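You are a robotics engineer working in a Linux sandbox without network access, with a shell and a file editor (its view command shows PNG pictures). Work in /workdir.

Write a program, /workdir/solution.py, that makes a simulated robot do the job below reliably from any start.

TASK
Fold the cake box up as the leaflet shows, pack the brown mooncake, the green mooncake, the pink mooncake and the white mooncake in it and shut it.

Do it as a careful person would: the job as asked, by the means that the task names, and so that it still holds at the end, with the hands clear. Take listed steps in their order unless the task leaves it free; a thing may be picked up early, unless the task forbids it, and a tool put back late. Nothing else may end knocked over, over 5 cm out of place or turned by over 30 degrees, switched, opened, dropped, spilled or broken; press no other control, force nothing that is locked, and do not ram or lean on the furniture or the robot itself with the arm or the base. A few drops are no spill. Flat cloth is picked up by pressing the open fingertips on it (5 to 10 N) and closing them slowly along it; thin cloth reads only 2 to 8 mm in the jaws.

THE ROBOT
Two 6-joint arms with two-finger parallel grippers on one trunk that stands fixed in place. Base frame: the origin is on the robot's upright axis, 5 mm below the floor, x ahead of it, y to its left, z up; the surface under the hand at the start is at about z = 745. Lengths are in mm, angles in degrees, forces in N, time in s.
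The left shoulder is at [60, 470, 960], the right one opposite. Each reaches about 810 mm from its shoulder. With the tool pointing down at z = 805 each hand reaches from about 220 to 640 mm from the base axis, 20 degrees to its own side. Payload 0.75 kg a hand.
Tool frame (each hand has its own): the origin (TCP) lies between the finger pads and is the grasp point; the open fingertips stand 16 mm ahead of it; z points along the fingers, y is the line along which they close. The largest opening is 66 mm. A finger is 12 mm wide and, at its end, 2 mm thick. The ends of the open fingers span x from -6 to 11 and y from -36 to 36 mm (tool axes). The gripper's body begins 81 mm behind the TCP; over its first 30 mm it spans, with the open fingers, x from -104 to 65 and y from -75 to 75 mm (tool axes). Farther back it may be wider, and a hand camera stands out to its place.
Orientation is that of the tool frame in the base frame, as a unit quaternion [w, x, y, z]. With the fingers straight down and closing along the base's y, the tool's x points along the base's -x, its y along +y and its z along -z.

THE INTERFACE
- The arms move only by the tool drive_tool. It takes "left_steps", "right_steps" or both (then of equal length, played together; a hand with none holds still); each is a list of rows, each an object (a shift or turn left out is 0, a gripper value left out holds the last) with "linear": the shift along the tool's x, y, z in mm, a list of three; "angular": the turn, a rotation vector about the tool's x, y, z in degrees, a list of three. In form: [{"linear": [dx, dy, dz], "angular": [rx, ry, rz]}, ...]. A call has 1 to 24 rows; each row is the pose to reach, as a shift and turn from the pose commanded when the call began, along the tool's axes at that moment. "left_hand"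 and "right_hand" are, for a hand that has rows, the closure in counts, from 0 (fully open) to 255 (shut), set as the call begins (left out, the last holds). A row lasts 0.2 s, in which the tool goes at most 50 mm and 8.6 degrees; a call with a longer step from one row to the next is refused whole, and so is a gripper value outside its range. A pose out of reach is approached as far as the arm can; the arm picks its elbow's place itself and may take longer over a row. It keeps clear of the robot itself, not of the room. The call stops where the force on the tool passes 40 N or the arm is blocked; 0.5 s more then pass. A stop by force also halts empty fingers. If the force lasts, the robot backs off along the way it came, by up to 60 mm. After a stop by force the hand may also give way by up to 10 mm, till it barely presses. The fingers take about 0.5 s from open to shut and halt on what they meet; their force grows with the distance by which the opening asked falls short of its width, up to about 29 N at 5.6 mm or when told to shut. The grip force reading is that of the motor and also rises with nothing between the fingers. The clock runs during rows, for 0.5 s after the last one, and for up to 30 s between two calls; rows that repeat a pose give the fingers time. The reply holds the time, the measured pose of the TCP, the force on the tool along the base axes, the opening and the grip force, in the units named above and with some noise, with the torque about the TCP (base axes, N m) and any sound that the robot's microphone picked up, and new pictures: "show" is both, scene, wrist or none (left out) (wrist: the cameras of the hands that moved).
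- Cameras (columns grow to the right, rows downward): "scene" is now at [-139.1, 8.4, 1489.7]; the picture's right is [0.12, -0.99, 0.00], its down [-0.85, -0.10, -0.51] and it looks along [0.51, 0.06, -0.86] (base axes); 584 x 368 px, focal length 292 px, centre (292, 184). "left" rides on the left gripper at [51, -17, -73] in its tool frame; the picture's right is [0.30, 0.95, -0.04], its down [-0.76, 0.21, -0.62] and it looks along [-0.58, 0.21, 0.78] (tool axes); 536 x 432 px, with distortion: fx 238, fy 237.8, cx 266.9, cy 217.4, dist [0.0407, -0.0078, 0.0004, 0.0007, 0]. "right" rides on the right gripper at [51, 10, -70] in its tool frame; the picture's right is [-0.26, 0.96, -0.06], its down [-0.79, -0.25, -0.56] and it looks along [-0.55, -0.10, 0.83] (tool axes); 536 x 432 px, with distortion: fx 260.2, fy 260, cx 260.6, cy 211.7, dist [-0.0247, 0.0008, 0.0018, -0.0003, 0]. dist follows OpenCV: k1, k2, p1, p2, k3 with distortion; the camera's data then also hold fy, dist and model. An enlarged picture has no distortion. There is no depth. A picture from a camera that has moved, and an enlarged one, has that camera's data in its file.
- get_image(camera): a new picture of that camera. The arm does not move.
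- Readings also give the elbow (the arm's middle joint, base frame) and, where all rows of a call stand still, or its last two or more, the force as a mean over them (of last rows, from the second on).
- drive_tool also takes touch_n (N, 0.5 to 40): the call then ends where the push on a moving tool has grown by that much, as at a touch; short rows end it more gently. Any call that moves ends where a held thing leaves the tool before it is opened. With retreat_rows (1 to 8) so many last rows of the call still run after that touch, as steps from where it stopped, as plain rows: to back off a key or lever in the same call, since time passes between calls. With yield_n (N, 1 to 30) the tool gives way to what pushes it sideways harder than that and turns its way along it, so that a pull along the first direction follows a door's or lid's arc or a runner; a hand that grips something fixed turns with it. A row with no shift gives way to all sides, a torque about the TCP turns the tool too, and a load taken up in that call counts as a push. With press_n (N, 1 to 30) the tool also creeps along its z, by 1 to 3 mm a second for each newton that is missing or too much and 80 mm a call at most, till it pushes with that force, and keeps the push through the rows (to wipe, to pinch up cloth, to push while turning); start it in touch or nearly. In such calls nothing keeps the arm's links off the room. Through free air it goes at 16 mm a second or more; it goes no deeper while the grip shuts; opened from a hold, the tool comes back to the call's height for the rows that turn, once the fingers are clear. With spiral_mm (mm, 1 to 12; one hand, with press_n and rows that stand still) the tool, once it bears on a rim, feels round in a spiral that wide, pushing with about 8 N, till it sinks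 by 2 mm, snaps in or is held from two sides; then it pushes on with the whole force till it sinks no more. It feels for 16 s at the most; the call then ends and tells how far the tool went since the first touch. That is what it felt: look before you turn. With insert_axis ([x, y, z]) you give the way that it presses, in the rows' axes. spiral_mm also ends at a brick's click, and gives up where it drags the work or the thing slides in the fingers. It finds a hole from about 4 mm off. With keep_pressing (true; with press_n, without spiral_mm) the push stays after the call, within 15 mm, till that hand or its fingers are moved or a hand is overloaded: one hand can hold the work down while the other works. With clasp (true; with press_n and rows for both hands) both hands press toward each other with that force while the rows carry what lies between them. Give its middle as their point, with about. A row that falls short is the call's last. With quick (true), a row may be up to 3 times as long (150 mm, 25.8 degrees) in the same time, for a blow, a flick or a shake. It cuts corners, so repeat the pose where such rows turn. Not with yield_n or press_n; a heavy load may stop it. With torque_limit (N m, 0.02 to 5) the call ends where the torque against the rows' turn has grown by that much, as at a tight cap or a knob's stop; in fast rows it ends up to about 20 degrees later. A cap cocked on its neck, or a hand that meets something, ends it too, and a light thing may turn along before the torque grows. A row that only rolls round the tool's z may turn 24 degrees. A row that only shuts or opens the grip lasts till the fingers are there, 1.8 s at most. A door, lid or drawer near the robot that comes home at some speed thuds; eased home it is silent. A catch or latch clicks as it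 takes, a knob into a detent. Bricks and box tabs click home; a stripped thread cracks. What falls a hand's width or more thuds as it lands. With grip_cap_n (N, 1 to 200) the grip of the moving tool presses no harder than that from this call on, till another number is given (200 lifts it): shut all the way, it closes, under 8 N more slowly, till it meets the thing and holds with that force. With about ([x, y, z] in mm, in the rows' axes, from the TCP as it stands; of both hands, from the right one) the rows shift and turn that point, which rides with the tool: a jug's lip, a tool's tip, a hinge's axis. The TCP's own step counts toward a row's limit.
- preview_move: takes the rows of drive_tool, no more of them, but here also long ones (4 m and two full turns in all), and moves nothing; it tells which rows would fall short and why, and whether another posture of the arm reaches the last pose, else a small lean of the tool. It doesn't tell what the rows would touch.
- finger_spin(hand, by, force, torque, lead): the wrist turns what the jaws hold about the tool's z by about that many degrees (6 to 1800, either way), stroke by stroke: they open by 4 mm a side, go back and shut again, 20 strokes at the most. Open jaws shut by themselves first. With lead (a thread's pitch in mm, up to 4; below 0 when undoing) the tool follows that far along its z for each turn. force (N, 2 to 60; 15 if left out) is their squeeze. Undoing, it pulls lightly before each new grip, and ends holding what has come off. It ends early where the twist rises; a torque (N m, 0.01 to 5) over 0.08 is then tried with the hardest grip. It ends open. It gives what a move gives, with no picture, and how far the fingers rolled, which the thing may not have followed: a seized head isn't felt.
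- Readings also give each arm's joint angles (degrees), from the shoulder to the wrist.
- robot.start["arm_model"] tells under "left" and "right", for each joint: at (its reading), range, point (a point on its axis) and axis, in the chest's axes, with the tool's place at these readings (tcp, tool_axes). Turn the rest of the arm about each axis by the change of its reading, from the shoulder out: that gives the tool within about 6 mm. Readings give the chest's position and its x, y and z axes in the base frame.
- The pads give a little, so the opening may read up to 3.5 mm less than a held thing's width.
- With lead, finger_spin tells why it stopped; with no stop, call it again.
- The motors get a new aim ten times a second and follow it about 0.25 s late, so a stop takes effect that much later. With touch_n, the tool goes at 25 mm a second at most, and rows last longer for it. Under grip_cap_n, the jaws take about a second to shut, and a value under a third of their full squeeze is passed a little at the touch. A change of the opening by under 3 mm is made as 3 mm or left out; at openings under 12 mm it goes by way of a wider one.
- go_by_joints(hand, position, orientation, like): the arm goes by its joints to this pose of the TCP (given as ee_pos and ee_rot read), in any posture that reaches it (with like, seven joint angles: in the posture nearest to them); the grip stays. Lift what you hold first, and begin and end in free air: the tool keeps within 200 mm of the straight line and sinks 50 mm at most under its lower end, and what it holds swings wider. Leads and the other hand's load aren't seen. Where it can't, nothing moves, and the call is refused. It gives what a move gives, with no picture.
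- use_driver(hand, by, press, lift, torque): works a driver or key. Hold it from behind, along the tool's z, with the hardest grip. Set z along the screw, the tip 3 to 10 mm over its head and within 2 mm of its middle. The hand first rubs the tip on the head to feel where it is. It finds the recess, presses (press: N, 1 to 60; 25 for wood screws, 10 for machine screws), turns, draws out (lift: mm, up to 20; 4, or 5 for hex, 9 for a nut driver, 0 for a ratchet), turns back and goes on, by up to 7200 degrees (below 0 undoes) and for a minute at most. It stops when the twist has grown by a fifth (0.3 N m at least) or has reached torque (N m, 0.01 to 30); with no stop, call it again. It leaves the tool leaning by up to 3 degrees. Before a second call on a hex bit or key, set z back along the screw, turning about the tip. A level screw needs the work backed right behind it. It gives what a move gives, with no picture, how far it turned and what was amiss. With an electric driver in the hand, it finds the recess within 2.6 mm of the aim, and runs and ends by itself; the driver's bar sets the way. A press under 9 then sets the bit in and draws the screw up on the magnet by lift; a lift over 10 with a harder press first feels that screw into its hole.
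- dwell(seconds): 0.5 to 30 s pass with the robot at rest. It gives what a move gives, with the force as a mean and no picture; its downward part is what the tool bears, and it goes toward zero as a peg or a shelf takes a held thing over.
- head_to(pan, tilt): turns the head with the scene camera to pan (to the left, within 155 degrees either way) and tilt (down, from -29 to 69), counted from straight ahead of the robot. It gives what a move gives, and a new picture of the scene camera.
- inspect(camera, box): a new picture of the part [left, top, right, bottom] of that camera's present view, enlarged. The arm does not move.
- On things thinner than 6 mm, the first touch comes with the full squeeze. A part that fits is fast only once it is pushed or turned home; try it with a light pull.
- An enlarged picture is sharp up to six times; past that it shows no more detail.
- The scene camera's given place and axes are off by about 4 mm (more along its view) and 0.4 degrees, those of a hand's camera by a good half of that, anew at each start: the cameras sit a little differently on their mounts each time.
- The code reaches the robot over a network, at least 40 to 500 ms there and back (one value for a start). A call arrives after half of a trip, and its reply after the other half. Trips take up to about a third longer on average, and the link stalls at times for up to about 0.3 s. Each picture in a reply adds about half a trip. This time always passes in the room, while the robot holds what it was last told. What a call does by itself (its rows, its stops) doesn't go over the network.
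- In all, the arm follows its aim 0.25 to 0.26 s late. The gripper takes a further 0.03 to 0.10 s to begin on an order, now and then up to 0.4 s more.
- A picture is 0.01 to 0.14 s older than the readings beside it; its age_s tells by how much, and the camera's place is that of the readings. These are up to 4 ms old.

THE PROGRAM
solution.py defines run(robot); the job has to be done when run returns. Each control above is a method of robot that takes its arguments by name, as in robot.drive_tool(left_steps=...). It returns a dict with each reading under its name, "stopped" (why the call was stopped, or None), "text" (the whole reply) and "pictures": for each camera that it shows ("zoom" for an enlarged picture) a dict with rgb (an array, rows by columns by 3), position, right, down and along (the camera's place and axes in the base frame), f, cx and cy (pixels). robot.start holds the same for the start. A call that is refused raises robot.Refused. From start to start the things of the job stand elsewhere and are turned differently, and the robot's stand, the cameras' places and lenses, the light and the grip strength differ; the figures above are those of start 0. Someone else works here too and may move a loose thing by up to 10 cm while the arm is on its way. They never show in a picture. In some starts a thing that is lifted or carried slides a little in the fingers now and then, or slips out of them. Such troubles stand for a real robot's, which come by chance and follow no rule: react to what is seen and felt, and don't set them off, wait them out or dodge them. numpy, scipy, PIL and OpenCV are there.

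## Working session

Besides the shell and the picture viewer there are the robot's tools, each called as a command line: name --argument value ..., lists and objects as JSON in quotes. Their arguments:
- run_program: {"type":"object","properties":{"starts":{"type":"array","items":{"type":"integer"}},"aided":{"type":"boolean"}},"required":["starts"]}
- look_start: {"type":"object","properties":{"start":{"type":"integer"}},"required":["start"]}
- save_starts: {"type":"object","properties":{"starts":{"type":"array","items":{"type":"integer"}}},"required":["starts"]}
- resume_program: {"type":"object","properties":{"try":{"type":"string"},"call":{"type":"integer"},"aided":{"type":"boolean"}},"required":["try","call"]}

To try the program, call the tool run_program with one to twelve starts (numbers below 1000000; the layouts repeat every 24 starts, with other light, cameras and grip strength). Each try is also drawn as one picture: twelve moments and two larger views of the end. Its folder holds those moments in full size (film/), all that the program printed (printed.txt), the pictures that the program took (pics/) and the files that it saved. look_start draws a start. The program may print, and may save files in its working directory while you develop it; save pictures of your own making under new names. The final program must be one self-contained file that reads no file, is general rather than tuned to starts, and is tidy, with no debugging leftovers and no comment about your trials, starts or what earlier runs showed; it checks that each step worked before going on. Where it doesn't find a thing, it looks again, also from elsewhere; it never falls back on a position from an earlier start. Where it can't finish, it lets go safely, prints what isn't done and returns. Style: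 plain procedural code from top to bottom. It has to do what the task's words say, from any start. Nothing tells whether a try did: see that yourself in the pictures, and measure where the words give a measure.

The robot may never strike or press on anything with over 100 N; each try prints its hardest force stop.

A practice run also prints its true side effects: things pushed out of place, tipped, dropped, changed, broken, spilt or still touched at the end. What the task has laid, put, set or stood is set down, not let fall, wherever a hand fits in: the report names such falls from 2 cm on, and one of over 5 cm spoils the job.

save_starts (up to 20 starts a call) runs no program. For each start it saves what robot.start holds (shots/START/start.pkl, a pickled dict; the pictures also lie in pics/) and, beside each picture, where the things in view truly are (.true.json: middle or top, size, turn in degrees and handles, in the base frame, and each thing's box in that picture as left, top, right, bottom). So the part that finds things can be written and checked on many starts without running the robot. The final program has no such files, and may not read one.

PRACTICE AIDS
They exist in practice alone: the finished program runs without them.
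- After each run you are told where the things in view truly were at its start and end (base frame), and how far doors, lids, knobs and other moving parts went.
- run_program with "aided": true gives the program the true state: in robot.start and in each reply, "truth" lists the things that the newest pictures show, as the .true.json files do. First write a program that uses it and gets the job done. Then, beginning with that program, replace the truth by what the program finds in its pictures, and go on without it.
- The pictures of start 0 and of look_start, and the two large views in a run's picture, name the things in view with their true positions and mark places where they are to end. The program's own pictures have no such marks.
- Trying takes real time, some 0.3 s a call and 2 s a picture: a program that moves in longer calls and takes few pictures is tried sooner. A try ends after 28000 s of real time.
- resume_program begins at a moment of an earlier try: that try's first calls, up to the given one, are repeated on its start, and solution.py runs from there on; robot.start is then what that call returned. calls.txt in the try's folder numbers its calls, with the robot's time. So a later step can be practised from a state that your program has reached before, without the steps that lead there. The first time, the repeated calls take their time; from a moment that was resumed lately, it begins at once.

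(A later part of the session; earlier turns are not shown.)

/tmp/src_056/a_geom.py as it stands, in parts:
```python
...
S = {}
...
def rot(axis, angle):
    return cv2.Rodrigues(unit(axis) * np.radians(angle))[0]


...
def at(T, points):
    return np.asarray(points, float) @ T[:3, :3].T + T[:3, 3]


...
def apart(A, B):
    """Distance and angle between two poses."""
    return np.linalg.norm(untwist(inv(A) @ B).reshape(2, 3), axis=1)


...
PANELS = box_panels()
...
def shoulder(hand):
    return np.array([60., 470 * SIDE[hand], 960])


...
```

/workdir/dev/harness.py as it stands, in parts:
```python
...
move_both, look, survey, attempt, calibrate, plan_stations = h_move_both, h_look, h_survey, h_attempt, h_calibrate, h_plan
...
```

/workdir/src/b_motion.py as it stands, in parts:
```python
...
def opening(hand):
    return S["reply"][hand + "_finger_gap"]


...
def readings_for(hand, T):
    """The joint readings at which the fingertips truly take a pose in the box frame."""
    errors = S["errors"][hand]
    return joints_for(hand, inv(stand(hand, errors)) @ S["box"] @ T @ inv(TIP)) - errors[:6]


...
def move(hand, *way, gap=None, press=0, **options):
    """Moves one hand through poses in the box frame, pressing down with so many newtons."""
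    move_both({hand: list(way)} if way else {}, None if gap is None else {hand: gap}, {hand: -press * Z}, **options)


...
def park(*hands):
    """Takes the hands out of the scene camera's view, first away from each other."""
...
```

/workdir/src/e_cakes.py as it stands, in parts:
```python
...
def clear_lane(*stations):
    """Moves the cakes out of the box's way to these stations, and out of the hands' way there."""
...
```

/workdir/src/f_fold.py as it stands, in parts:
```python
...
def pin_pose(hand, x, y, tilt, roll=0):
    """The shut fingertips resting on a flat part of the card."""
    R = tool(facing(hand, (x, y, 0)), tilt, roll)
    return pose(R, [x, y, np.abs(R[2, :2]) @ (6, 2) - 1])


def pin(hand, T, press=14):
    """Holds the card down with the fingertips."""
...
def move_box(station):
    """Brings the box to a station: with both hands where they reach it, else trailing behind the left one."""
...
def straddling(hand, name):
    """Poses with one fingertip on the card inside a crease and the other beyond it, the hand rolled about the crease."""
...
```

```bash
cd /workdir && cat src/e_cakes.py
```

```text
# ---------------------------------------------------------------- handling the cakes

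# Points on the open fingers and the camera, from the fingertips.
HAND = np.vstack([np.linspace((7 * u, 35 * v, 0), (24 * u, 57 * v, -56), 7) for u in (-1, 0, 1) for v in (-1, 1)]
                 + [(x, y, z) for x, z in ((30, -76), (62, -76), (-104, -105)) for y in (-25, 0, 25)])
GRIP_HEIGHT = 12
SLOTS = np.array([(33, 36, 0), (-33, 36, 0), (33, -24, 0), (-33, -24, 0)])


def cake_at(name):
    """The middle of a cake's underside, in the box frame."""
    return np.r_[at(inv(S["box"]), S["cakes"][name])[:2], -CARD]


def room(name, T):
    """How far a hand that holds this cake at a pose keeps from the other cakes, the table and the box's walls."""
    points = at(T, HAND)
    gaps = [np.maximum(np.hypot(*(points - cake_at(other))[:, :2].T) - 26, points[:, 2] - 26 - 24 * (other in S["tipped"]))
            for other in S["cakes"] if other != name]
    if S["angles"]["left side"]:
        from_walls = np.abs(np.max(np.abs(points[:, :2]) - (86.5, 74), axis=1))
        gaps.append(np.maximum(from_walls - 5, points[:, 2] - 52))
    return min(np.min(gaps + [points[:, 2] + 8]), 15)


def table_grip(hand, name, p, tilt):
    """The roomiest reachable pose for holding this cake at a point, or None."""
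    grips = [pose(tool(facing(hand, p) + turn, tilt), p + GRIP_HEIGHT * Z) for turn in range(-110, 111, 10)]
    return min((T for T in grips if room(name, T) > 2 and reachable(hand, S["box"] @ T)),
               key=lambda T: abs(readings_for(hand, T)[5]) / 30 - room(name, T), default=None)


def centred(hand, T):
    """Hovers over a cake till the hand's camera sees it lie still below; returns the grip, or None if it has gone."""
    for _ in range(4):
        move(hand, shift(50 * Z) @ T, rest=1, show="wrist")
        p = at(S["box"], T[:3, 3])
        C = camera(hand, read_joints(hand), S["errors"])
        found = find_flowers(S["reply"]["pictures"][hand], C, p - 42, p + 42)
        if not found:
            break
        off = (at(inv(S["box"]), found[0][1]) - T[:3, 3]) * (1, 1, 0)
        T = shift(off) @ T
        if np.linalg.norm(off) < 4:
            return T
    return None


def over_all(T):
    """A grip raised till the cake in it clears the other cakes and the nearby parts of the box."""
    points = box_points(S["angles"])
    near = np.linalg.norm(points[:, :2] - T[:2, 3], axis=1) < 80
    return shift((points[near, 2].max(initial=25) + 14) * Z) @ T


def carry(hand, pick, put, upright=True):
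    """Takes a cake gently and sets it down elsewhere; the next survey tells whether it got there."""
    rise(hand)
    swing(hand, shift(90 * Z) @ pick, gap=66)
    pick = centred(hand, pick) if upright else pick
    if pick is None:
        return
    move(hand, shift(35 * Z) @ pick, pick, mm=10, rest=2)
    move(hand, gap=0, grip_cap_n=4, rest=3)
    if 38 < opening(hand) < 58:
        way = [over_all(between(pick, put, u)) for u in np.linspace(0, 1, int(apart(pick, put)[0]) // 25 + 2)]
        move(hand, way[0], mm=15, loaded=True)
        if opening(hand) > 38:
            move(hand, *way[1:], loaded=True)
            move(hand, shift(8 * Z) @ put, shift(4 * Z) @ put, put, mm=15, loaded=True)
    move(hand, gap=max(opening(hand), 45) + 9, rest=1)
    move(hand, here(hand) @ shift(-40 * Z), mm=15)


def set_aside(names, lane):
    """Moves one of these cakes to a bare spot off the lane, handy for the right hand if that can be."""
    points = plane(TABLE_X, TABLE_Y, S["box"][2, 3] - CARD)[::8, ::8]
    spots = [p for p in points[cv2.erode(S["bare"], disc(20), borderValue=0)[::8, ::8] > 0]
             if inside(lane, p) < -45 and all(np.linalg.norm(p - other) > 85 for other in S["cakes"].values())]
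    plans = []
    for name, hand, tilt in product(names, HANDS, (20, 32, 44)):
        pick = table_grip(hand, name, cake_at(name), tilt)
        if pick is None:
            continue
        near = [p for p in spots if reachable(hand, pose(tool(bearing(*(p - shoulder(hand))[:2]), tilt), p))]
        costs = [10 * max(np.hypot(*(p - shoulder("right"))[:2]), 560) + np.linalg.norm(p - S["cakes"][name]) for p in near]
        for k in np.argsort(costs)[:8]:
            put = table_grip(hand, name, at(inv(S["box"]), near[k]), tilt)
            if put is not None:
                plans.append((costs[k] + 30 * tilt, hand, pick, put))
                break
    if not plans:
        raise RuntimeError(f"there is no way to move the {names[0]} mooncake")
    _, hand, pick, put = min(plans, key=lambda plan: plan[0])
    attempt([hand], carry, hand, pick, put)


def clear_lane(*stations):
    """Moves the cakes out of the box's way to these stations, and out of the hands' way there."""
    for _ in range(16):
        survey()
        way = [S["box"]] + [S["stations"][name] for name in stations]
        points = [at(between(A, B, u), box_points(S["angles"])) for A, B in zip(way, way[1:]) for u in (0, .5, 1)]
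        points.append(at(S["stations"]["middle"], [(-95, -335, 0), (95, -335, 0)]))
        lane = hull(np.vstack(points))
        names = [name for name, p in S["cakes"].items() if inside(lane, p) > -35]
        if not names:
            return
        set_aside(names, lane)
    raise RuntimeError("the mooncakes stay in the box's way")


def slots_taken(name):
    return np.linalg.norm(SLOTS - cake_at(name), axis=1) < 52


def packed(name):
    """Whether the cake lies in the box and leaves room for the others."""
    return name in S["cakes"] and np.all(np.abs(cake_at(name)[:2]) < (68, 56)) and slots_taken(name).sum() < 2


def packing_grips(name, slot):
    """The right hand's poses for taking this cake and for setting it in a slot, or None."""
    for tilt in (20, 25):
        pick, put = table_grip("right", name, cake_at(name), tilt), pose(tool(90, tilt), slot + GRIP_HEIGHT * Z)
        if pick is not None and reachable("right", S["box"] @ put):
            return pick, put
    return None


def gather_cakes():
    """Moves the cakes that the right hand can't take for packing, or their neighbours."""
    for _ in range(10):
        survey()
        awkward = [p for name, p in S["cakes"].items() if not packed(name) and not packing_grips(name, SLOTS[0])]
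        if not awkward:
            return
        names = [name for name, p in S["cakes"].items() if np.linalg.norm(p - awkward[0]) < 75 and not packed(name)]
        set_aside(names, hull(at(S["box"], 1.4 * box_points(S["angles"]))))
    raise RuntimeError("a mooncake stays out of reach")


def pack_cakes():
    for _ in range(16):
        gather_cakes()
        name = next((name for name in CAKES if not packed(name)), None)
        if name is None:
            return
        if name not in S["cakes"]:
            raise RuntimeError(f"the {name} mooncake isn't to be found")
        crowd = sum((slots_taken(other) for other in S["cakes"] if other != name), np.zeros(len(SLOTS)))
        grips = packing_grips(name, SLOTS[crowd.argmin()])
        if grips and not crowd.min():
            attempt(["right"], carry, "right", *grips)
    raise RuntimeError(f"the {name} mooncake doesn't get into the box")
```

```bash
cd /workdir && cat src/f_fold.py src/g_run.py
```

```text
# ---------------------------------------------------------------- placing the box

def pin_pose(hand, x, y, tilt, roll=0):
    """The shut fingertips resting on a flat part of the card."""
    R = tool(facing(hand, (x, y, 0)), tilt, roll)
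    return pose(R, [x, y, np.abs(R[2, :2]) @ (6, 2) - 1])


def pin(hand, T, press=14):
    """Holds the card down with the fingertips."""
    rise(hand)
    swing(hand, shift(90 * Z) @ T, gap=0)
    move(hand, shift(6 * Z) @ T, mm=20)
    move(hand, T, mm=2, press=2)
    move(hand, T, press=press)


def plan_stations():
    """Chooses where the box is to lie: handy for the left hand, and midway between the arms."""
    x = max(385, *(table_edge(450, y, -X)[0] + 105 for y in (0, 300)))
    y = max(-20, table_edge(x, 150, -Y)[1] + 180)
    z = S["box"][2, 3]
    S["stations"] = {"left": level(max(x, 400), 160, z, 0), "middle": level(x, y, z, 0)}


def slide_box(holds, D):
    """Slides the box under the fingertips by a motion in its own frame."""
    for hand, T in holds.items():
        pin(hand, T, 4)
    ways = {hand: [pose(T[:3, :3], at(between(np.eye(4), D, u), T[:3, 3])) for u in np.linspace(0, 1, 6)[1:]]
            for hand, T in holds.items()}
    forces = {hand: 2 * unit((ways[hand][-1] - T)[:3, 3]) - 5 * Z for hand, T in holds.items()}
    move_both(ways, None, forces, mm=10)
    move_both({hand: [here(hand)] for hand in holds})
    S["box"] = S["box"] @ D
    for hand in holds:
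        rise(hand)


def move_box(station):
    """Brings the box to a station: with both hands where they reach it, else trailing behind the left one."""
    for _ in range(6):
        D = inv(S["box"]) @ S["stations"][station]
        D[2, 3] = 0
        if np.all(apart(np.eye(4), D) < (10, 4)):
            return
        spots = [(0, -10)] if S["angles"]["front wall"] else [(0, -160), (-60, -160), (60, -160)]
        for (x, y), tilt in product(spots, (0, 15, 28)):
            holds = {"left": pin_pose("left", 0, 225, 0), "right": pin_pose("right", x, y, tilt)}
            ends = [S["box"] @ pose(holds["right"][:3, :3], at(U, (x, y, 0))) for U in (np.eye(4), D)]
            if all(reachable("right", T) and inside(S["table"], T[:3, 3]) > 10 for T in ends):
                break
        else:
            pull = at(D, 55 * Y) - 55 * Y
            if np.linalg.norm(pull) < 10 and station != "middle":
                return
            holds, D = {"left": pin_pose("left", *(55 * Y + (35, 60, 0) * unit(pull))[:2], 15)}, shift(pull)
        attempt(HANDS, slide_box, holds, D)
        park(*HANDS)
        look()
    raise RuntimeError("the box doesn't slide to its place")


def lay_out():
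    """Finds the work, calibrates arms and cameras on the flat blank, and brings that within reach of both hands."""
    find_blank()
    if not any(calibrate(45) for _ in range(3)):
        raise RuntimeError("the hands' cameras don't make out the blank")
    survey()
    plan_stations()
    clear_lane("left", "middle")
    move_box("left")
    calibrate(15)


# ---------------------------------------------------------------- folding

def straddling(hand, name):
    """Poses with one fingertip on the card inside a crease and the other beyond it, the hand rolled about the crease."""
    crease, out = PANELS[name]["crease"] * (1, 1, 0), PANELS[name]["out"]
    R = astride(hand, crease, out)

    def place(roll, inset, gap, z=-1):
        M = rot(np.cross(out, Z), roll)
        return pose(M @ R, crease - inset * out + (z + 1.7 * sin(max(roll, 0))) * Z + M @ out * gap / 2)
    return place


def land(hand, place, roll, inset, gap, margin, press):
    rise(hand)
    swing(hand, place(roll, inset - margin, gap, 80), gap=gap, grip_cap_n=200)
    move(hand, place(roll, inset - margin, gap, 20), place(roll, inset, gap, 5), mm=20)
    move(hand, place(roll, inset, gap), mm=2, press=1)
    move(hand, place(roll, inset, gap), press=press)


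def lift_panel(hand, name, width):
    """Catches a lying panel's edge with the outer finger and rolls the hand, so that the crease gives."""
    place, flat, wide = straddling(hand, name), S["angles"][name] < 10, min(66, width + 10)
    land(hand, place, -2.2 * flat, 6, wide, 0 if flat else 2, 16 if flat else 12)
    for _ in range(5):
        gap = opening(hand)
        while gap > 0 and opening(hand) < gap + 3:
            gap = max(gap - 9, 0)
            move(hand, place(-2.2 * flat, 6, gap + 4), gap=gap, press=16 if flat else 12, grip_cap_n=10)
        gap = opening(hand)
        top = max([25] + [a for a in range(26, 43 if gap > 12 else 36) if readings_for(hand, place(a, 6, gap))[1] < 67.5])
        rolls = [-1, 0, 1.5, *np.linspace(3.5, top, 7)]
        move(hand, *(place(a, 6, gap) for a in rolls), gap=gap - 14, press=16 if flat else 14, deg=3.3, rest=7)
        given, gap, flat = opening(hand) < max(gap - 11, 12), opening(hand), False
        move(hand, place(top, 6, gap + 8), gap=gap + 5, press=2)
        move(hand, place(top, 6, min(wide, gap + 16)), gap=min(wide, gap + 12), press=2)
        gap = min(wide, gap + 20)
        move(hand, *(place(a, 6, gap) for a in np.linspace(top, 0, 7)[1:]), gap=gap, press=2, deg=8.3)
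        if given:
            break
    move(hand, place(0, 6, gap, 4))
    move(hand, place(0, 6, gap, 90), gap=66, mm=20)


def overfold_panel(hand, name, width, top):
    """Closes the jaws on a raised panel till it is folded well past upright; it springs back part of the way."""
    place, inset = straddling(hand, name), min(50, 65 - width * cos(S["angles"][name]))
    land(hand, place, 0, inset, 66, 14, 12)
    for gap in np.r_[np.arange(57, inset + 8, -9), inset + 8]:
        move(hand, place(3, inset, gap), gap=gap, press=14)
    move(hand, *(place(a, inset, gap) for a in np.linspace(3, 35, 8)[1:]), press=15, deg=5)
    least = (1.5 + inset * sin(top) + 2.3 * cos(top)) / sin(top - 32) - 1.5
    for gap in np.linspace(gap, least, int(gap - least) // 6 + 2)[1:]:
        move(hand, place(35, inset, gap + 1.5), gap=gap, press=16)
    move(hand, place(32, inset, opening(hand)), press=16, rest=10)
    for gap in np.linspace(opening(hand), inset + 12, 6):
        move(hand, place(32, inset, gap + 3), gap=gap, press=3)
    move(hand, *(place(a, inset, gap, 3) for a in (24, 16, 8, 0)), place(0, inset, gap, 90), deg=8.3)


def fold_up(name, width, least, goal):
    """Folds a panel with the left hand till it stays at least so far up."""
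    top = 150
    for _ in range(8):
        lying = S["angles"][name] < 48
        if lying:
            attempt(["left"], lift_panel, "left", name, width)
        else:
            attempt(["left"], overfold_panel, "left", name, width, top)
        park("left")
        ears = {ear: (-4, 4) if lying else (-32, 4) for ear in PANELS if PANELS[ear]["parent"] == name}
        look({name: (0, 80) if lying else (S["angles"][name] - 4, 104)} | ears)
        if S["angles"][name] > least:
            return
        if not lying:
            top = min(top + 1.3 * (goal - S["angles"][name]), 168)
    raise RuntimeError(f"the {name} doesn't stay up")


def fold_sides():
    for name in ("left side", "right side"):
        fold_up(name, 51.5, 82, 87)


def turn_ear(hand, name, top):
    """Grips an ear from above and swings it in, well past square."""
    corner = PANELS[name]["crease"] * (1, 1, 0)
    sx, sy = np.sign(corner[:2])
    corner = corner + 40 * sx * cos(S["angles"][PANELS[name]["parent"]]) * X
    R = astride(hand, corner, rot(Z, 70 * sx * sy) @ X)

    def place(angle, up=0):
        p = corner + rot(Z, angle * sx * sy) @ Y * 38 * sy + (33 + up + 2 * sin(angle)) * Z
        return leaned(hand, pose(rot(Z, (angle - 70) * sx * sy) @ R, p))
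    start = S["angles"][name]
    rise(hand)
    swing(hand, place(start, 50), gap=24)
    move(hand, place(start), mm=15)
    move(hand, gap=0, grip_cap_n=12, rest=2)
    move(hand, *map(place, np.linspace(start, top, 24)), deg=8, rest=15)
    move(hand, *map(place, np.linspace(top, 95, 9)), gap=12, deg=8)
    move(hand, place(95, 60), gap=24, mm=15)


def fold_ears():
    clear_lane("middle")
    move_box("middle")
    for hand, other, end, hold in (("right", "left", " front ear", (20, 180, 10)), ("left", "right", " back ear", (20, -165, 5))):
        pin(other, pin_pose(other, *hold))
        for name in ("left" + end, "right" + end):
            for top in (148, 158, 165, 165):
                attempt([hand], turn_ear, hand, name, top)
                park(hand)
                look({name: (-24, 112)})
                if S["angles"][name] > 78:
                    break
            else:
                raise RuntimeError(f"the {name} doesn't stay in")
        park(other)


def wall_grip(out, z, roll, gap):
    """The right hand astride the front wall, its outer fingertip so far outside and above the crease."""
    crease, M = PANELS["front wall"]["crease"] + 22 * X, rot(X, roll)
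    return pose(M @ astride("right", crease, Y), crease - out * Y + z * Z + M @ Y * gap / 2)


def roll_front():
    """Raises the front wall with the right hand's outer finger, and draws the inner wall over the ears with the other."""
    pin("left", pin_pose("left", -15, 25, 15, -130))
    swing("right", wall_grip(105, 70, 50, 66), gap=66, grip_cap_n=200)
    move("right", wall_grip(100, 8, 50, 66), mm=20)
    move("right", wall_grip(75, 1.5, 50, 66), wall_grip(52, 1, 50, 66), mm=5)
    arc = [wall_grip(r * cos(a) + 1.5 * sin(a), r * sin(a), roll, 66)
           for a, r, roll in ((10, 49, 50), (25, 47, 50), (45, 46, 50), (60, 44, 52), (75, 41, 54), (90, 37, 55))]
    move_both({"right": arc}, None, {"right": 4 * Y + Z}, mm=6, rest=2)
    move_both({"right": [wall_grip(1.5, 30, 55, 66)]}, None, {"right": Y}, mm=4)
    for out, z, roll, gap in ((2, 32, 52, 52), (3, 32, 45, 48), (5, 30, 30, 46), (6, 27, 15, 42),
                              (6, 24, 8, 35), (5, 22, 5, 28), (3, 20, 2, 19), (2, 20, 0, 11)):
        move("right", wall_grip(out, z, roll, gap), gap=gap, press=3 * (gap < 50), mm=5, deg=4)
    rise("left")
    if here("right")[2, 3] > 30 or opening("right") > 16:
        raise RuntimeError("the inner wall didn't come down")
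    T = pose(rot(-X, 5) @ rot(Y, -25) @ tool(-90, 0), [-65, -71, 53])
    swing("left", pose(here("left")[:3, :3], [-60, 120, 120]))
    swing("left", pose(T[:3, :3], [-80, 220, 120]))
    look({"front wall": (88, 92), "wall top": (50, 62), "inner wall": (112, 128)})
    swing("left", shift([-20, 0, 38]) @ T)
    move("left", shift(10 * Z) @ T, mm=15)
    for press in (22, 25, 28):
        move("left", T, mm=3, press=3)
        move("right", wall_grip(2, 22, 0, 11), gap=11, mm=4)
        move("right", gap=0, grip_cap_n=7, rest=3)
        move("left", T, press=14)
        move("left", T, press=press, rest=3)
        move("right", shift(-6 * Z) @ here("right"), mm=2, press=12, rest=5)
        move("right", here("right"))
        move("right", gap=18, rest=5)
        if S["clicks"]:
            break
    move("left", shift(10 * Z) @ T, mm=15)
    move("left", shift([-20, 0, 68]) @ T)
    move("right", gap=30, rest=1)


def fold_front():
    """Raises the front wall and rolls its top over till both tabs click."""
    clear_lane("middle")
    S["clicks"] = 0
    for _ in range(5):
        if S["angles"]["wall top"] + S["angles"]["inner wall"] < 45:
            attempt(["right"], lift_panel, "right", "wall top", 56)
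            park("right")
            look({"wall top": (0, 32), "inner wall": (0, 64)})
            continue
        attempt(HANDS, roll_front)
        park(*HANDS)
        if S["clicks"]:
            look({"front wall": (88, 92), "wall top": (80, 88), "inner wall": (92, 100)})
            return
        look({"front wall": (0, 92), "wall top": (24, 60), "inner wall": (36, 100)})
    raise RuntimeError("the tabs didn't click")


def fold_lid_edges():
    for name in ("left wing", "right wing"):
        fold_up(name, 43.2, 86, 91)
    fold_up("lid flap", 42, 45, 55)
    move_box("middle")


# ---------------------------------------------------------------- the lid

def brace():
    """Sets the right hand's fingers over the front wall, to keep the box from sliding or tipping."""
    T = pose(rot(X, 55) @ astride("right", [30, -78, 50], Y), [30, -78, 52])
    swing("right", shift([0, -25, 48]) @ T, gap=11, grip_cap_n=200)
    move("right", shift(-15 * Y) @ T, shift(-Y) @ T, mm=10)
    move("right", shift(5 * Y) @ T, mm=2)
    move("right", shift(5 * Y - 5 * Z) @ T, mm=2, press=8)


def unbrace():
    T = here("right")
    move("right", shift([0, -5, 8]) @ T, shift([0, -60, 40]) @ T, mm=10)


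def on_lid(name, back, lid, flap=0):
    """The frame at the crease of the lid or its flap, with y along the panel, at these fold angles."""
    return folded(name, {"back wall": back, "lid": lid, "lid flap": flap}) @ shift(PANELS[name]["crease"])


def lift_lid():
    """Lifts the lid by its flap, far enough that it stays off the table."""
    R = rot(X, -88) @ astride("left", [0, 270, 20], Y)

    def place(angle, up=0):
        return on_lid("lid flap", .62 * angle, .38 * angle, S["angles"]["lid flap"]) @ pose(R, [0, 22 + up, 0])
    swing("left", place(0, 50), gap=20)
    move("left", place(0), mm=15)
    move("left", gap=0, grip_cap_n=15, rest=2)
    move("left", *map(place, np.linspace(0, 57, 11)[1:]), rest=10)
    move("left", *map(place, np.linspace(57, 20, 8)[1:]))
    move("left", gap=24, grip_cap_n=200, rest=2)
    move("left", place(20, 50))


def behind_lid(back, lid, along, off):
    return pose(tool(-75, 50), at(on_lid("lid", back, lid), [-20, along, -1.5 - off]))


def push_lid():
    """Pushes the lid from behind, ever nearer to its crease, till the back wall is upright."""
    steps = [(0, 0, 185, 22), (0, 0, 125, 14), (38, 15, 110, 10), (48, 20, 75, 5), (58, 22, 45, 4), (72, 20, 25, 3),
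             (89, 12, 20, 3)]
    way = [behind_lid(max(back, S["angles"]["back wall"]), max(lid, S["angles"]["lid"]), along, off)
           for back, lid, along, off in steps]
    swing("left", pose(way[0][:3, :3], [-20, 330, 190]), gap=0)
    move("left", *way[:2], mm=15)
    move_both({"left": way[2:], "right": [inv(S["box"]) @ S["aim"]["right"]]}, None,
              {"left": -3 * Y, "right": 3 * Y - 8 * Z}, mm=8)


def bend_back_wall():
    brace()
    if S["angles"]["back wall"] + S["angles"]["lid"] < 9:
        lift_lid()
        look({"back wall": (0, 32), "lid": (-8, 24)})
    if S["angles"]["back wall"] + S["angles"]["lid"] > 7:
        push_lid()
        wait(2)
        move("left", behind_lid(68, 8, 50, 4), behind_lid(42, 0, 100, 10), behind_lid(42, 0, 175, 30), mm=8)
    unbrace()


def raise_back_wall():
    gather_cakes()
    for _ in range(3):
        attempt(HANDS, bend_back_wall)
        park(*HANDS)
        look({"back wall": (0, 92), "lid": (-8, 40)})
        if S["angles"]["back wall"] > 28:
            return
    raise RuntimeError("the back wall doesn't stay up")


def tuck_lid():
    """Brings the lid over, bends its flap in between the right hand's fingers and presses it home."""
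    brace()
    push_lid()
    move("left", behind_lid(89, 30, 38, 0), behind_lid(89, 45, 55, 0), behind_lid(89, 60, 70, 1), mm=6, press=2)
    unbrace()
    look({"back wall": (86, 92), "lid": (44, 68)})
    R = astride("right", [20, -70, 50], Y)

    def place(back, lid, flap, roll=None):
        """One fingertip on the lid and the other on its flap, and the opening for that."""
        a, b = at(on_lid("lid", back, lid), [20, 122, -2]), at(on_lid("lid flap", back, lid, flap), [20, 23, -1.5])
        gap, M = np.linalg.norm(a - b), rot(X, bearing(*(a - b)[1:]) if roll is None else roll)
        return pose(M @ R, a - M @ Y * gap / 2), gap
    back, lid, flap = (S["angles"][name] for name in ("back wall", "lid", "lid flap"))
    T, gap = place(back, lid, flap)
    swing("right", shift([0, -60, 30]) @ T, gap=gap)
    move("right", shift(30 * Z) @ T, place(back, lid + 2, flap + 5)[0], mm=8)
    stop = pose(tool(-75, 45), [20, 83, 40])
    way = [here("left")[:3, 3] + (0, 25, 10), (10, 100, 80), (20, 95, 40)]
    move("left", *(pose(stop[:3, :3], p) for p in way), mm=20)
    move("left", stop, mm=4)
    for back, lid, flap in ((89, 63, 75), (88, 64, 90), (88, 66, 106), (88, 70, 108), (88, 74, 108), (88, 78, 106)):
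        T, gap = place(back, lid, flap)
        force = (flap - 55) / 40 * Y
        move_both({"left": [stop], "right": [T]}, {"right": gap}, {"left": -force, "right": force - Z / 2}, mm=4, deg=4)
    move("right", *(place(back, lid, flap, roll)[0] for roll in (30, 15, 0)), press=.5, deg=5)
    T = place(90, 90, flap, -5)[0]
    move("right", T, mm=5, press=1)
    move("right", T, press=10, rest=15)
    rise("right")
    move("left", shift([-20, 47, 60]) @ stop)


def shut_lid():
    for _ in range(4):
        done = attempt(HANDS, tuck_lid)
        S["angles"].update({"back wall": 89, "lid": 92} if done else {"back wall": 45, "lid": 45})
        park(*HANDS)
        wait(3)
        look({"back wall": (20, 92), "lid": (0, 100), "lid flap": (40, 96)})
        if S["angles"]["back wall"] + S["angles"]["lid"] > 177:
            return
    raise RuntimeError("the lid doesn't stay shut")


# ---------------------------------------------------------------- the job

STEPS = [
    ("laying out the blank", lay_out),
    ("folding up the sides", fold_sides),
    ("turning in the ears", fold_ears),
    ("rolling the front wall", fold_front),
    ("folding up the lid's wings and flap", fold_lid_edges),
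    ("raising the back wall", raise_back_wall),
    ("packing the mooncakes", pack_cakes),
    ("shutting the lid", shut_lid),
]


def begin(robot):
    S.update(robot=robot, reply=robot.start, command={}, aim={}, push={}, adrift=set(), clicks=0, views=[], places=[],
             errors={"left": np.zeros(18), "right": np.zeros(18), "scene": np.zeros(6)},
             box=level(0, 0, 745, 0), angles={name: 0 for name in PANELS if name != "floor"},
             table=np.zeros((0, 2)), cakes={}, tipped={})
    S["mount"] = {hand: inv(read_pose(hand)) @ stated_pose(robot.start["pictures"][hand]) for hand in HANDS}
    for hand in HANDS:
        jump(hand, aside(hand))


def run(robot):
    done = 0
    try:
        begin(robot)
        for _, step in STEPS:
            step()
            done += 1
        print("The box is folded, packed and shut.")
    except (RuntimeError, robot.Refused) as trouble:
        print(f"Stopped: {trouble}. Not done: {', '.join(name for name, _ in STEPS[done:])}.")
        for hand in HANDS:
            with suppress(RuntimeError, robot.Refused):
                let_go(hand)
                park(hand)
```

```bash
cd /workdir && cat dev/harness.py tools/b.py tools/r.sh tools/ed.py; cat dev/x_tumble.py; cat /tmp/w1.py; ls dev tools
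```

```text
# ================================================================ development harness
import pickle, sys, time, traceback
np.set_printoptions(suppress=True, precision=1, linewidth=200)
SHORT = {'left side': 'LS', 'right side': 'RS', 'left front ear': 'LF', 'right front ear': 'RF', 'left back ear': 'LB', 'right back ear': 'RB', 'front wall': 'FW', 'wall top': 'WT',
         'inner wall': 'IW', 'back wall': 'BW', 'lid': 'LID', 'left wing': 'LW', 'right wing': 'RW', 'lid flap': 'FL'}
H = {'n': 0, 'truth': {}, 'states': {}, 't0': time.time(), 'looks': []}
CFG = dict(spy=(), first=0, last=99, state=None)


def say(*a):
    with open('report.txt', 'a') as f:
        print(*a, file=f)


def fmt(v, n=0):
    return ','.join(f'{x:.{n}f}' for x in v)


def felt(h):
    q = read_joints(h)
    e = q - joints_for(h, H['cmd'][h])
    e = e - np.clip(e, *slack(h, q))
    J = np.stack([np.radians(give(h, q, f)) * STIFFNESS for f in np.eye(3)], 1)
    w = np.array([.15, 2.5, 1.5, .3, .15, 1])
    return np.linalg.lstsq(J / w[:, None], np.radians(e) * STIFFNESS / w, rcond=None)[0] @ S['box'][:3, :3]


def stack():
    f, out = sys._getframe(1), []
    while f:
        out.append((f.f_code.co_name, f.f_lineno))
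        f = f.f_back
    return out


def where():
    skip = {'where', 'move', 'move_both', 'h_move_both', 'h_look', 'swing', 'drive', 'call', 'look', 'zoom', 'rise', 'jump', 'wait', 'stack'}
    return next(f'{n}:{l}' for n, l in stack() if n not in skip)


class Proxy:
    def __init__(self, robot):
        self.robot, self.start, self.Refused = robot, robot.start, robot.Refused

    def __getattr__(self, name):
        def call(**kw):
            try:
                r = getattr(self.robot, name)(**kw)
            except self.Refused as e:
                say(H['n'], '!! REFUSED', where(), name, e)
                raise
            H['n'] += 1
            for t in r.get('truth') or []:
                H['truth'][t['name'].replace('cake box ', '').replace('lid wing', 'wing')] = dict(t, n=H['n'])
            odd = [l for l in r['text'].split('\n') if 'heard' in l or 'out of reach' in l]
            if r.get('stopped') or odd:
                say(H['n'], '!!', where(), (r.get('stopped') or '')[:110], *[o[:150] for o in odd])
            return r
        return call


def true_angles():
    T = H['truth']
    return ' '.join(f"{v}{T[k]['now']:.0f}" for k, v in SHORT.items() if k in T and T[k]['n'] >= H['n'] - 2 and abs(T[k]['now']) > .5)


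def true_box():
    b = H['truth'].get('cake box')
    if not b or b['n'] != H['n']:
        return ''
    return f"box {fmt(at(inv(S['box']), b['centre']))} y{b['yaw'] - heading(S['box']):.0f} t{b['tilt']}"


_move_both, _look, _survey, _attempt, _calibrate, _plan = move_both, look, survey, attempt, calibrate, plan_stations


def h_move_both(ways, gaps=None, *a, **k):
    _move_both(ways, gaps, *a, **k)
    H['cmd'] = S['command']
    low = [h for h in HANDS if (h in ways or h in (gaps or {})) and (here(h)[2, 3] < 75 or any(n in CFG['spy'] for n, _ in stack()))]
    if not low:
        return
    s = f"{H['n']} . {where()}"
    for h in low:
        p = here(h)[:3, 3]
        s += f" | {h[0]} {fmt(p, 1)} e {fmt(p - (inv(S['box']) @ S['aim'][h])[:3, 3], 1)} g{opening(h):.0f}/{S['reply'][h + '_grip_force']:.0f} F {fmt(felt(h))}"
        if np.linalg.norm(S['reply'][h + '_force']) > 22:
            s += f" R {fmt(S['reply'][h + '_force'])}"
    if any(n in CFG['spy'] for n, _ in stack()):
        zoom(at(S['box'], CFG.get('eye', 1.1 * np.r_[box_points(S['angles']), [[110, 0, 80], [-110, 0, 0]]])))
        s += ' | ' + true_angles() + ' ' + true_box()
    say(s)


def h_look(search=None):
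    before = (S['box'], dict(S['angles']))
    try:
        p = _look(search)
    except RuntimeError:
        say(H['n'], '!! look failed', S['misfit'], true_angles(), true_box())
        raise
    T = H['truth']
    s = ' '.join(f"{v}{S['angles'][k]:.0f}" + (f"({T[k]['now']:.0f})" if k in T and T[k]['n'] >= H['n'] - 2 and abs(T[k]['now'] - S['angles'][k]) > 2.5 else '')
                 for k, v in SHORT.items() if S['angles'][k] or (k in T and abs(T[k]['now']) > 2.5))
    say(f"{H['n']} L {where()} t{S['reply']['t']:.0f} at {fmt(S['box'][:2, 3])},{heading(S['box']):.0f} m{S['misfit']:.2f} {s} | {true_box()}")
    C = camera('scene', None, S['errors'])
    H['looks'].append(dict(n=H['n'], pic={k: v for k, v in p.items()}, C=C, hidden=np.packbits(hiding(p, C)), before=before, search=search, box=S['box'], angles=dict(S['angles']), truth=dict(T)))
    return p


def h_survey(*a):
    _survey(*a)
    T = H['truth']
    say(f"{H['n']} S", ' '.join(f"{k} {fmt(p[:2])}" + (f"({fmt(p[:2] - T[k + ' mooncake']['centre'][:2])})" + 'TILT' * (T[k + ' mooncake']['tilt'] > 3) if k + ' mooncake' in T else '') for k, p in S['cakes'].items()))


def h_attempt(hands, skill, *a):
    def wrapped(*a):
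        try:
            return skill(*a)
        except RuntimeError as e:
            say(H['n'], '!! attempt failed', skill.__name__, str(e)[:80])
            raise
    return _attempt(hands, wrapped, *a)


def h_calibrate(reach):
    ok = _calibrate(reach)
    b = H['truth'].get('cake box')
    say(H['n'], 'C', ok, [sum(v[0] == n for v in S['views']) for n in ('left', 'right', 'scene')], *(fmt(S['errors'][h][:6], 1) for h in HANDS), f"z {S['box'][2, 3]:.1f}", b and b['centre'][2] + 1.5)
    return ok


def h_plan():
    _plan()
    say(H['n'], 'P', *(f'{k} {fmt(T[:2, 3])}' for k, T in S['stations'].items()))


_ff = find_flowers


def find_flowers(picture, C, xs, ys):
    r = _ff(picture, C, xs, ys)
    if not r and ys[0] - xs[0] < 100 or any(s < .33 for s, _ in r):
        say(H['n'], 'K', round(ys[0] - xs[0]), *(f'{s:.2f}@{fmt(p[:2])}' for s, p in r))
    return r


move_both, look, survey, attempt, calibrate, plan_stations = h_move_both, h_look, h_survey, h_attempt, h_calibrate, h_plan


def checkpoint(k):
    keep = {a: b for a, b in S.items() if a not in ('robot', 'reply', 'scene', 'bare')}
    keep['scene'] = {a: b for a, b in S['scene'].items() if a != 'rgb'}
    H['states'][H['n']] = pickle.dumps((k, H['n'], keep))
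    pickle.dump(H['states'], open('states.pkl', 'wb'))
    say(f"{H['n']} == step {k} t{S['reply']['t']:.0f} real {time.time() - H['t0']:.0f}")


def run(robot):
    proxy, first = Proxy(robot), 0
    try:
        if CFG['state']:
            first, H['n'], keep = pickle.loads(CFG['state'])
            S.update(keep, robot=proxy)
            S['scene']['rgb'] = np.zeros((368, 584, 3), np.uint8)
            wait(.5)
        else:
            begin(proxy)
        for k, (name, step) in enumerate(STEPS):
            if first <= k <= CFG['last']:
                globals()[step.__name__]()
                checkpoint(k + 1)
        print('done')
    except Exception as e:
        print('FAILED', H['n'], repr(e)[:150])
        say(H['n'], '!! FAILED', traceback.format_exc() if not isinstance(e, RuntimeError) else e)
    pickle.dump(H['looks'], open('looks.pkl', 'wb'))
"""b.py final | b.py [spy=a,b] [last=N] [from=RUN:START:CALL] [x=file]"""
import sys,glob,pickle
src=''.join(open(f).read() for f in sorted(glob.glob('/workdir/src/*.py')))
a=dict(x.split('=') for x in sys.argv[1:] if '=' in x)
if 'final' not in sys.argv:
    src+=open('/workdir/dev/harness.py').read()
    if 'spy' in a: src+=f"\nCFG['spy']={a['spy'].split(',')}\n"
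    if 'last' in a: src+=f"\nCFG['last']={a['last']}\n"
    if 'eye' in a: src+=f"\nCFG['eye']={a['eye']}\n"
    if 'from' in a:
        r,s,c=a['from'].split(':')
        src+=f"\nCFG['state']={pickle.load(open(f'/workdir/runs/{int(r):03d}_start{s}/states.pkl','rb'))[int(c)]!r}\n"
    if 'x' in a: src+=open('/workdir/dev/'+a['x']+'.py').read()
compile(src,'solution.py','exec')
open('/workdir/solution.py','w').write(src)
print(len(src.split('\n')),'lines')
# r.sh RUN START FROM TO [pattern]
cd /workdir; awk -v a=$3 -v b=$4 '$1>=a && $1<=b' runs/$(printf %03d $1)_start$2/report.txt | grep -E "${5:-.}" | sed -E "s/(${DROP:-LF|RF})-?[0-9]+(\([0-9-]+\))? //g; s/ [a-z_]+:([0-9]+)/ \1/" | cut -c1-${W:-175}
import glob
def sub(a,b,count=1):
    hits=[(f,open(f).read()) for f in sorted(glob.glob('/workdir/src/*.py'))+['/workdir/dev/harness.py']]
    n=sum(s.count(a) for f,s in hits)
    assert n==count or (count is None and n), (n,a)
    for f,s in hits:
        if a in s: open(f,'w').write(s.replace(a,b))
def fn(name,text):
    import re
    for f in sorted(glob.glob('/workdir/src/*.py')):
        s=open(f).read()
        m=re.search(r'^def %s\(.*?(?=\n\n\n|\n?\Z)'%name,s,re.S|re.M)
        if m:
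            if text: s=s[:m.start()]+text.strip('\n')+s[m.end():]
            else: s=s[:m.start()-3]+s[m.end():]
            open(f,'w').write(s);return
    assert 0,name

DATA = []
def shots(state):
    park(*HANDS)
    C, z = camera("scene", None, S["errors"]), S["box"][2, 3]
    wide = [zoom([(x, y, z) for x in (230, 780) for y in ys]) for ys in ((130, 650), (-440, 200))]
    near = {}
    for k in state:
        t = H['truth'][k + ' mooncake']
        near[k] = (zoom([t['centre']]), dict(t), S['box'][:3, :3] @ state[k])
    say(H['n'], 'D', *(f"{k} {near[k][1]['tilt']}" for k in near))
    DATA.append(dict(wide=wide, near=near, C=C, box=S['box'], angles=dict(S['angles'])))
    pickle.dump(DATA, open('tumble.pkl', 'wb'))

def pack_cakes():
    S['tipped'] = {}
    survey()
    off = np.mean([S['cakes'][k] - H['truth'][k + ' mooncake']['centre'] for k in CAKES], 0) * (1, 1, 0)
    mid = lambda k: at(inv(S['box']), H['truth'][k + ' mooncake']['centre'] + off)
    spots = {'white': (330, -330), 'pink': (480, -200), 'green': (470, -340), 'brown': (330, -195)}
    spots = {k: at(inv(S['box']), [*v, 0]) * (1, 1, 0) for k, v in spots.items()}
    state = {k: Z for k in spots}
    rng = np.random.default_rng(1)

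    def turn(k, want, p):
        n, c, best = state[k], mid(k), None
        picks = []
        for az, tilt, s in product(range(0, 360, 10), (1, 15, 30, 45), (1, -1)):
            d = tool(az, tilt)[:, 2]
            y = s * unit(np.cross(d, n))
            T = pose(np.stack([np.cross(y, d), y, d], 1), c + (2 * Z if abs(n[2]) > .5 else 3 * d))
            if abs(y[2]) < .2 and reachable('right', S['box'] @ T) and room(k, T) > 8:
                picks.append(T)
        puts = [T for az, tilt, roll in product(range(0, 360, 10), (1, 15, 30, 42, 52), (0, 180))
                for T in [pose(tool(az, tilt, roll), p + 20 * Z)] if reachable('right', S['box'] @ T) and room(k, T) > 8]
        if not picks or not puts:
            return say(H['n'], 'D no way', k)
        pick, put = max(product(picks, puts), key=lambda g: g[1][:3, :3] @ g[0][:3, :3].T @ n @ want - .01 * (g[0][2, 2] + g[1][2, 2]))
        rise('right', 120)
        swing('right', shift(100 * Z) @ pick, gap=66)
        move('right', shift(35 * Z) @ pick, pick, mm=15, rest=2)
        move('right', gap=0, grip_cap_n=4, rest=3)
        move('right', shift(100 * Z) @ pick, loaded=True)
        swing('right', shift(100 * Z) @ put, loaded=True)
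        move('right', shift(10 * Z) @ put, put, mm=15, loaded=True)
        move('right', gap=60, rest=1)
        rise('right', 120)
        m = put[:3, :3] @ pick[:3, :3].T @ n
        state[k] = unit(m * (1, 1, 0)) if abs(m[2]) < .45 else np.sign(m[2]) * Z
        S['cakes'][k] = at(S['box'], p + 23 * Z)
        S['tipped'][k] = 1

    for r in range(7):
        for i, k in enumerate(spots):
            want = rot(Z, r * 70 + i * 95) @ X if r != 4 else -Z
            p = spots[k] if r < 5 or (i + r) % 2 else np.array([(-35, -20, 2), (35, 25, 2)][i // 2])
            if r == 6 and (i + r) % 2 == 0:
                continue
            attempt(['right'], turn, k, want, p)
        if r == 6:
            for i, k in ((0, 'white'), (1, 'green')):
                attempt(['right'], turn, k, rot(Z, 200 + i * 95) @ X, np.array([(-35, -20, 2), (35, 25, 2)][i]))
        shots(state)
exec(open('/tmp/st.py').read())
D=pickle.load(open('runs/060_start3/tumble.pkl','rb'))
cols=[]
for d in D:
    col=[]
    for k,(p,t,n) in d['near'].items():
        u,v=pixels(p,d['C'],t['centre']).astype(int);im=p['rgb'][...,::-1].copy()
        q=pixels(p,d['C'],t['centre']+45*n).astype(int);cv2.circle(im,q,3,(255,0,0),-1)
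        col.append(cv2.getRectSubPix(im,(170,150),(float(u),float(v))))
    cols.append(np.vstack(col))
cv2.imwrite('/tmp/a.png',np.hstack(cols))
dev:
e1.py
e10.py
e11.py
e12.py
e13.py
e14.py
e15.py
e16.py
e17.py
e18.py
e19.py
e2.py
e20.py
e21.py
e3.py
e4.py
e5.py
e6.py
e7.py
e8.py
e9.py
harness.py
lib0.py
lib1.py
lib2.py
lib3.py
vis0.py
x_tumble.py

tools:
b.py
ed.py
lg.py
lint.py
lk.py
mk.sh
mont.py
plot.py
r.sh
rep.sh
state.py
```

```bash
cd /workdir && cat > /tmp/p1.py <<'EOF'
import sys;sys.path.insert(0,'tools');from ed import *
sub('''def land(hand, place,''','''def firmness(hand, name):
    """The share of a press that is needed at this crease; near the shoulder, the joints' friction does the rest."""
    p = at(S["box"], PANELS[name]["crease"]) - shoulder(hand)
    return np.clip(np.hypot(p[0], p[1]) / 520, .75, 1)


def land(hand, place,''')
fn('lift_panel','''
def lift_panel(hand, name, width):
    """Catches a lying panel's edge with the outer finger and rolls the hand, so that the crease gives."""
    place, flat, wide = straddling(hand, name), S["angles"][name] < 10, min(66, width + 10)
    firm = firmness(hand, name)
    land(hand, place, -2.2 * flat, 6, wide, 0 if flat else 2, (16 if flat else 12) * firm)
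    for _ in range(5):
        gap = opening(hand)
        while gap > 0 and opening(hand) < gap + 3:
            gap = max(gap - 9, 0)
            move(hand, place(-2.2 * flat, 6, gap + 4), gap=gap, press=(16 if flat else 12) * firm, grip_cap_n=10)
        gap = opening(hand)
        tops = [a for a in range(26, 43 if gap > 12 else 36) if readings_for(hand, place(a, 6, gap))[1] < 67.5]
        top = max(tops, default=25)
        way = [place(a, 6, gap) for a in (-1, 0, 1.5, *np.linspace(3.5, top, 7))]
        move(hand, *way, gap=gap - 14, press=(16 if flat else 14) * firm, deg=3.3, rest=7)
        given, gap, flat = opening(hand) < max(gap - 11, 12), opening(hand), False
        move(hand, place(top, 6, gap + 8), gap=gap + 5, press=2)
        move(hand, place(top, 6, min(wide, gap + 16)), gap=min(wide, gap + 12), press=2)
        gap = min(wide, gap + 20)
        move(hand, *(place(a, 6, gap) for a in np.linspace(top, 0, 7)[1:]), gap=gap, press=2, deg=8.3)
        if given:
            break
    move(hand, place(0, 6, gap, 4))
    move(hand, place(0, 6, gap, 90), gap=66, mm=20)
''')
sub('''    land(hand, place, 0, inset, 66, 14, 12)
''','''    firm = firmness(hand, name)
    land(hand, place, 0, inset, 66, 14, 12 * firm)
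''')
sub('''gap=gap, press=14)
    move(hand, *(place(a, inset, gap) for a in np.linspace(3, 35, 8)[1:]), press=15, deg=5)''','''gap=gap, press=14 * firm)
    move(hand, *(place(a, inset, gap) for a in np.linspace(3, 35, 8)[1:]), press=15 * firm, deg=5)''')
sub('''gap + 1.5), gap=gap, press=16)
    move(hand, place(32, inset, opening(hand)), press=16, rest=10)''','''gap + 1.5), gap=gap, press=16 * firm)
    move(hand, place(32, inset, opening(hand)), press=16 * firm, rest=10)''')
fn('fold_up','''
def fold_up(name, width, least, most, station):
    """Folds a panel with the left hand till it stays at least so far up."""
    top = 148
    for _ in range(10):
        keep_at(station)
        lying = S["angles"][name] < 48
        if lying:
            attempt(["left"], lift_panel, "left", name, width)
        elif attempt(["left"], overfold_panel, "left", name, width, top):
            top = min(top + 4, 164)
        park("left")
        ears = {ear: (-4, 4) if lying else (-32, 4) for ear in PANELS if PANELS[ear]["parent"] == name}
        look({name: (0, 80) if lying else (S["angles"][name] - 4, most)} | ears)
        if S["angles"][name] > least:
            return
    raise RuntimeError(f"the {name} doesn't stay up")
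''')
sub('fold_up(name, 51.5, 82, 87)','fold_up(name, 51.5, 81, 92, "left")')
sub('fold_up(name, 43.2, 86, 91)','fold_up(name, 43.2, 86, 100, "middle")')
sub('fold_up("lid flap", 42, 45, 55)','fold_up("lid flap", 42, 45, 100, "middle")')
sub('''def lay_out():''','''def keep_at(station):
    """Brings the box back if it has slid away from its station."""
    if np.any(apart(S["box"], S["stations"][station]) > (28, 14)):
        clear_lane(station)
        move_box(station)


def lay_out():''')
sub('rot(Z, (angle - 70) * sx * sy) @ R, p)','rot(Z, np.clip(angle - 70, -78, 80) * sx * sy) @ R, p)')
fn('fold_ears','''
def fold_ears():
    clear_lane("middle")
    move_box("middle")
    for hand, other, end, hold in (("right", "left", " front ear", (20, 180, 10)),
                                   ("left", "right", " back ear", (20, -165, 5))):
        pin(other, pin_pose(other, *hold))
        for name in ("left" + end, "right" + end):
            for top in (148, 158, 165, 165):
                attempt([hand], turn_ear, hand, name, top)
                park(hand)
                look({name: (-24, 112), PANELS[name]["parent"]: (76, 92)})
                if S["angles"][name] > 78:
                    break
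            else:
                raise RuntimeError(f"the {name} doesn't stay in")
        park(other)
''')
sub('''            look({"front wall": (88, 92), "wall top": (80, 88), "inner wall": (92, 100)})
''','''            S["angles"].update({"left side": 89.4, "right side": 89.4, "left front ear": 90, "right front ear": 90,
                                "front wall": 89.5, "wall top": 84, "inner wall": 95})
            look()
''')
sub('''look({"back wall": (86, 92), "lid": (44, 68)})''','''look({"back wall": (86, 92), "lid": (44, 68), "lid flap": (44, 84)})''')
sub('''            S.update(keep, robot=proxy)
''','''            S.update(keep, robot=proxy)
            S.setdefault('tipped', {})
''')
EOF
python3 /tmp/p1.py && python3 tools/b.py && grep -n "click" runs/058_start1/report.txt | head; nproc; free -g | head -2
```

```text
1663 lines
336:511 !! roll_front:1256  heard: click, click
2
               total        used        free      shared  buff/cache   available
Mem:               3           0           3           0           0           3
```

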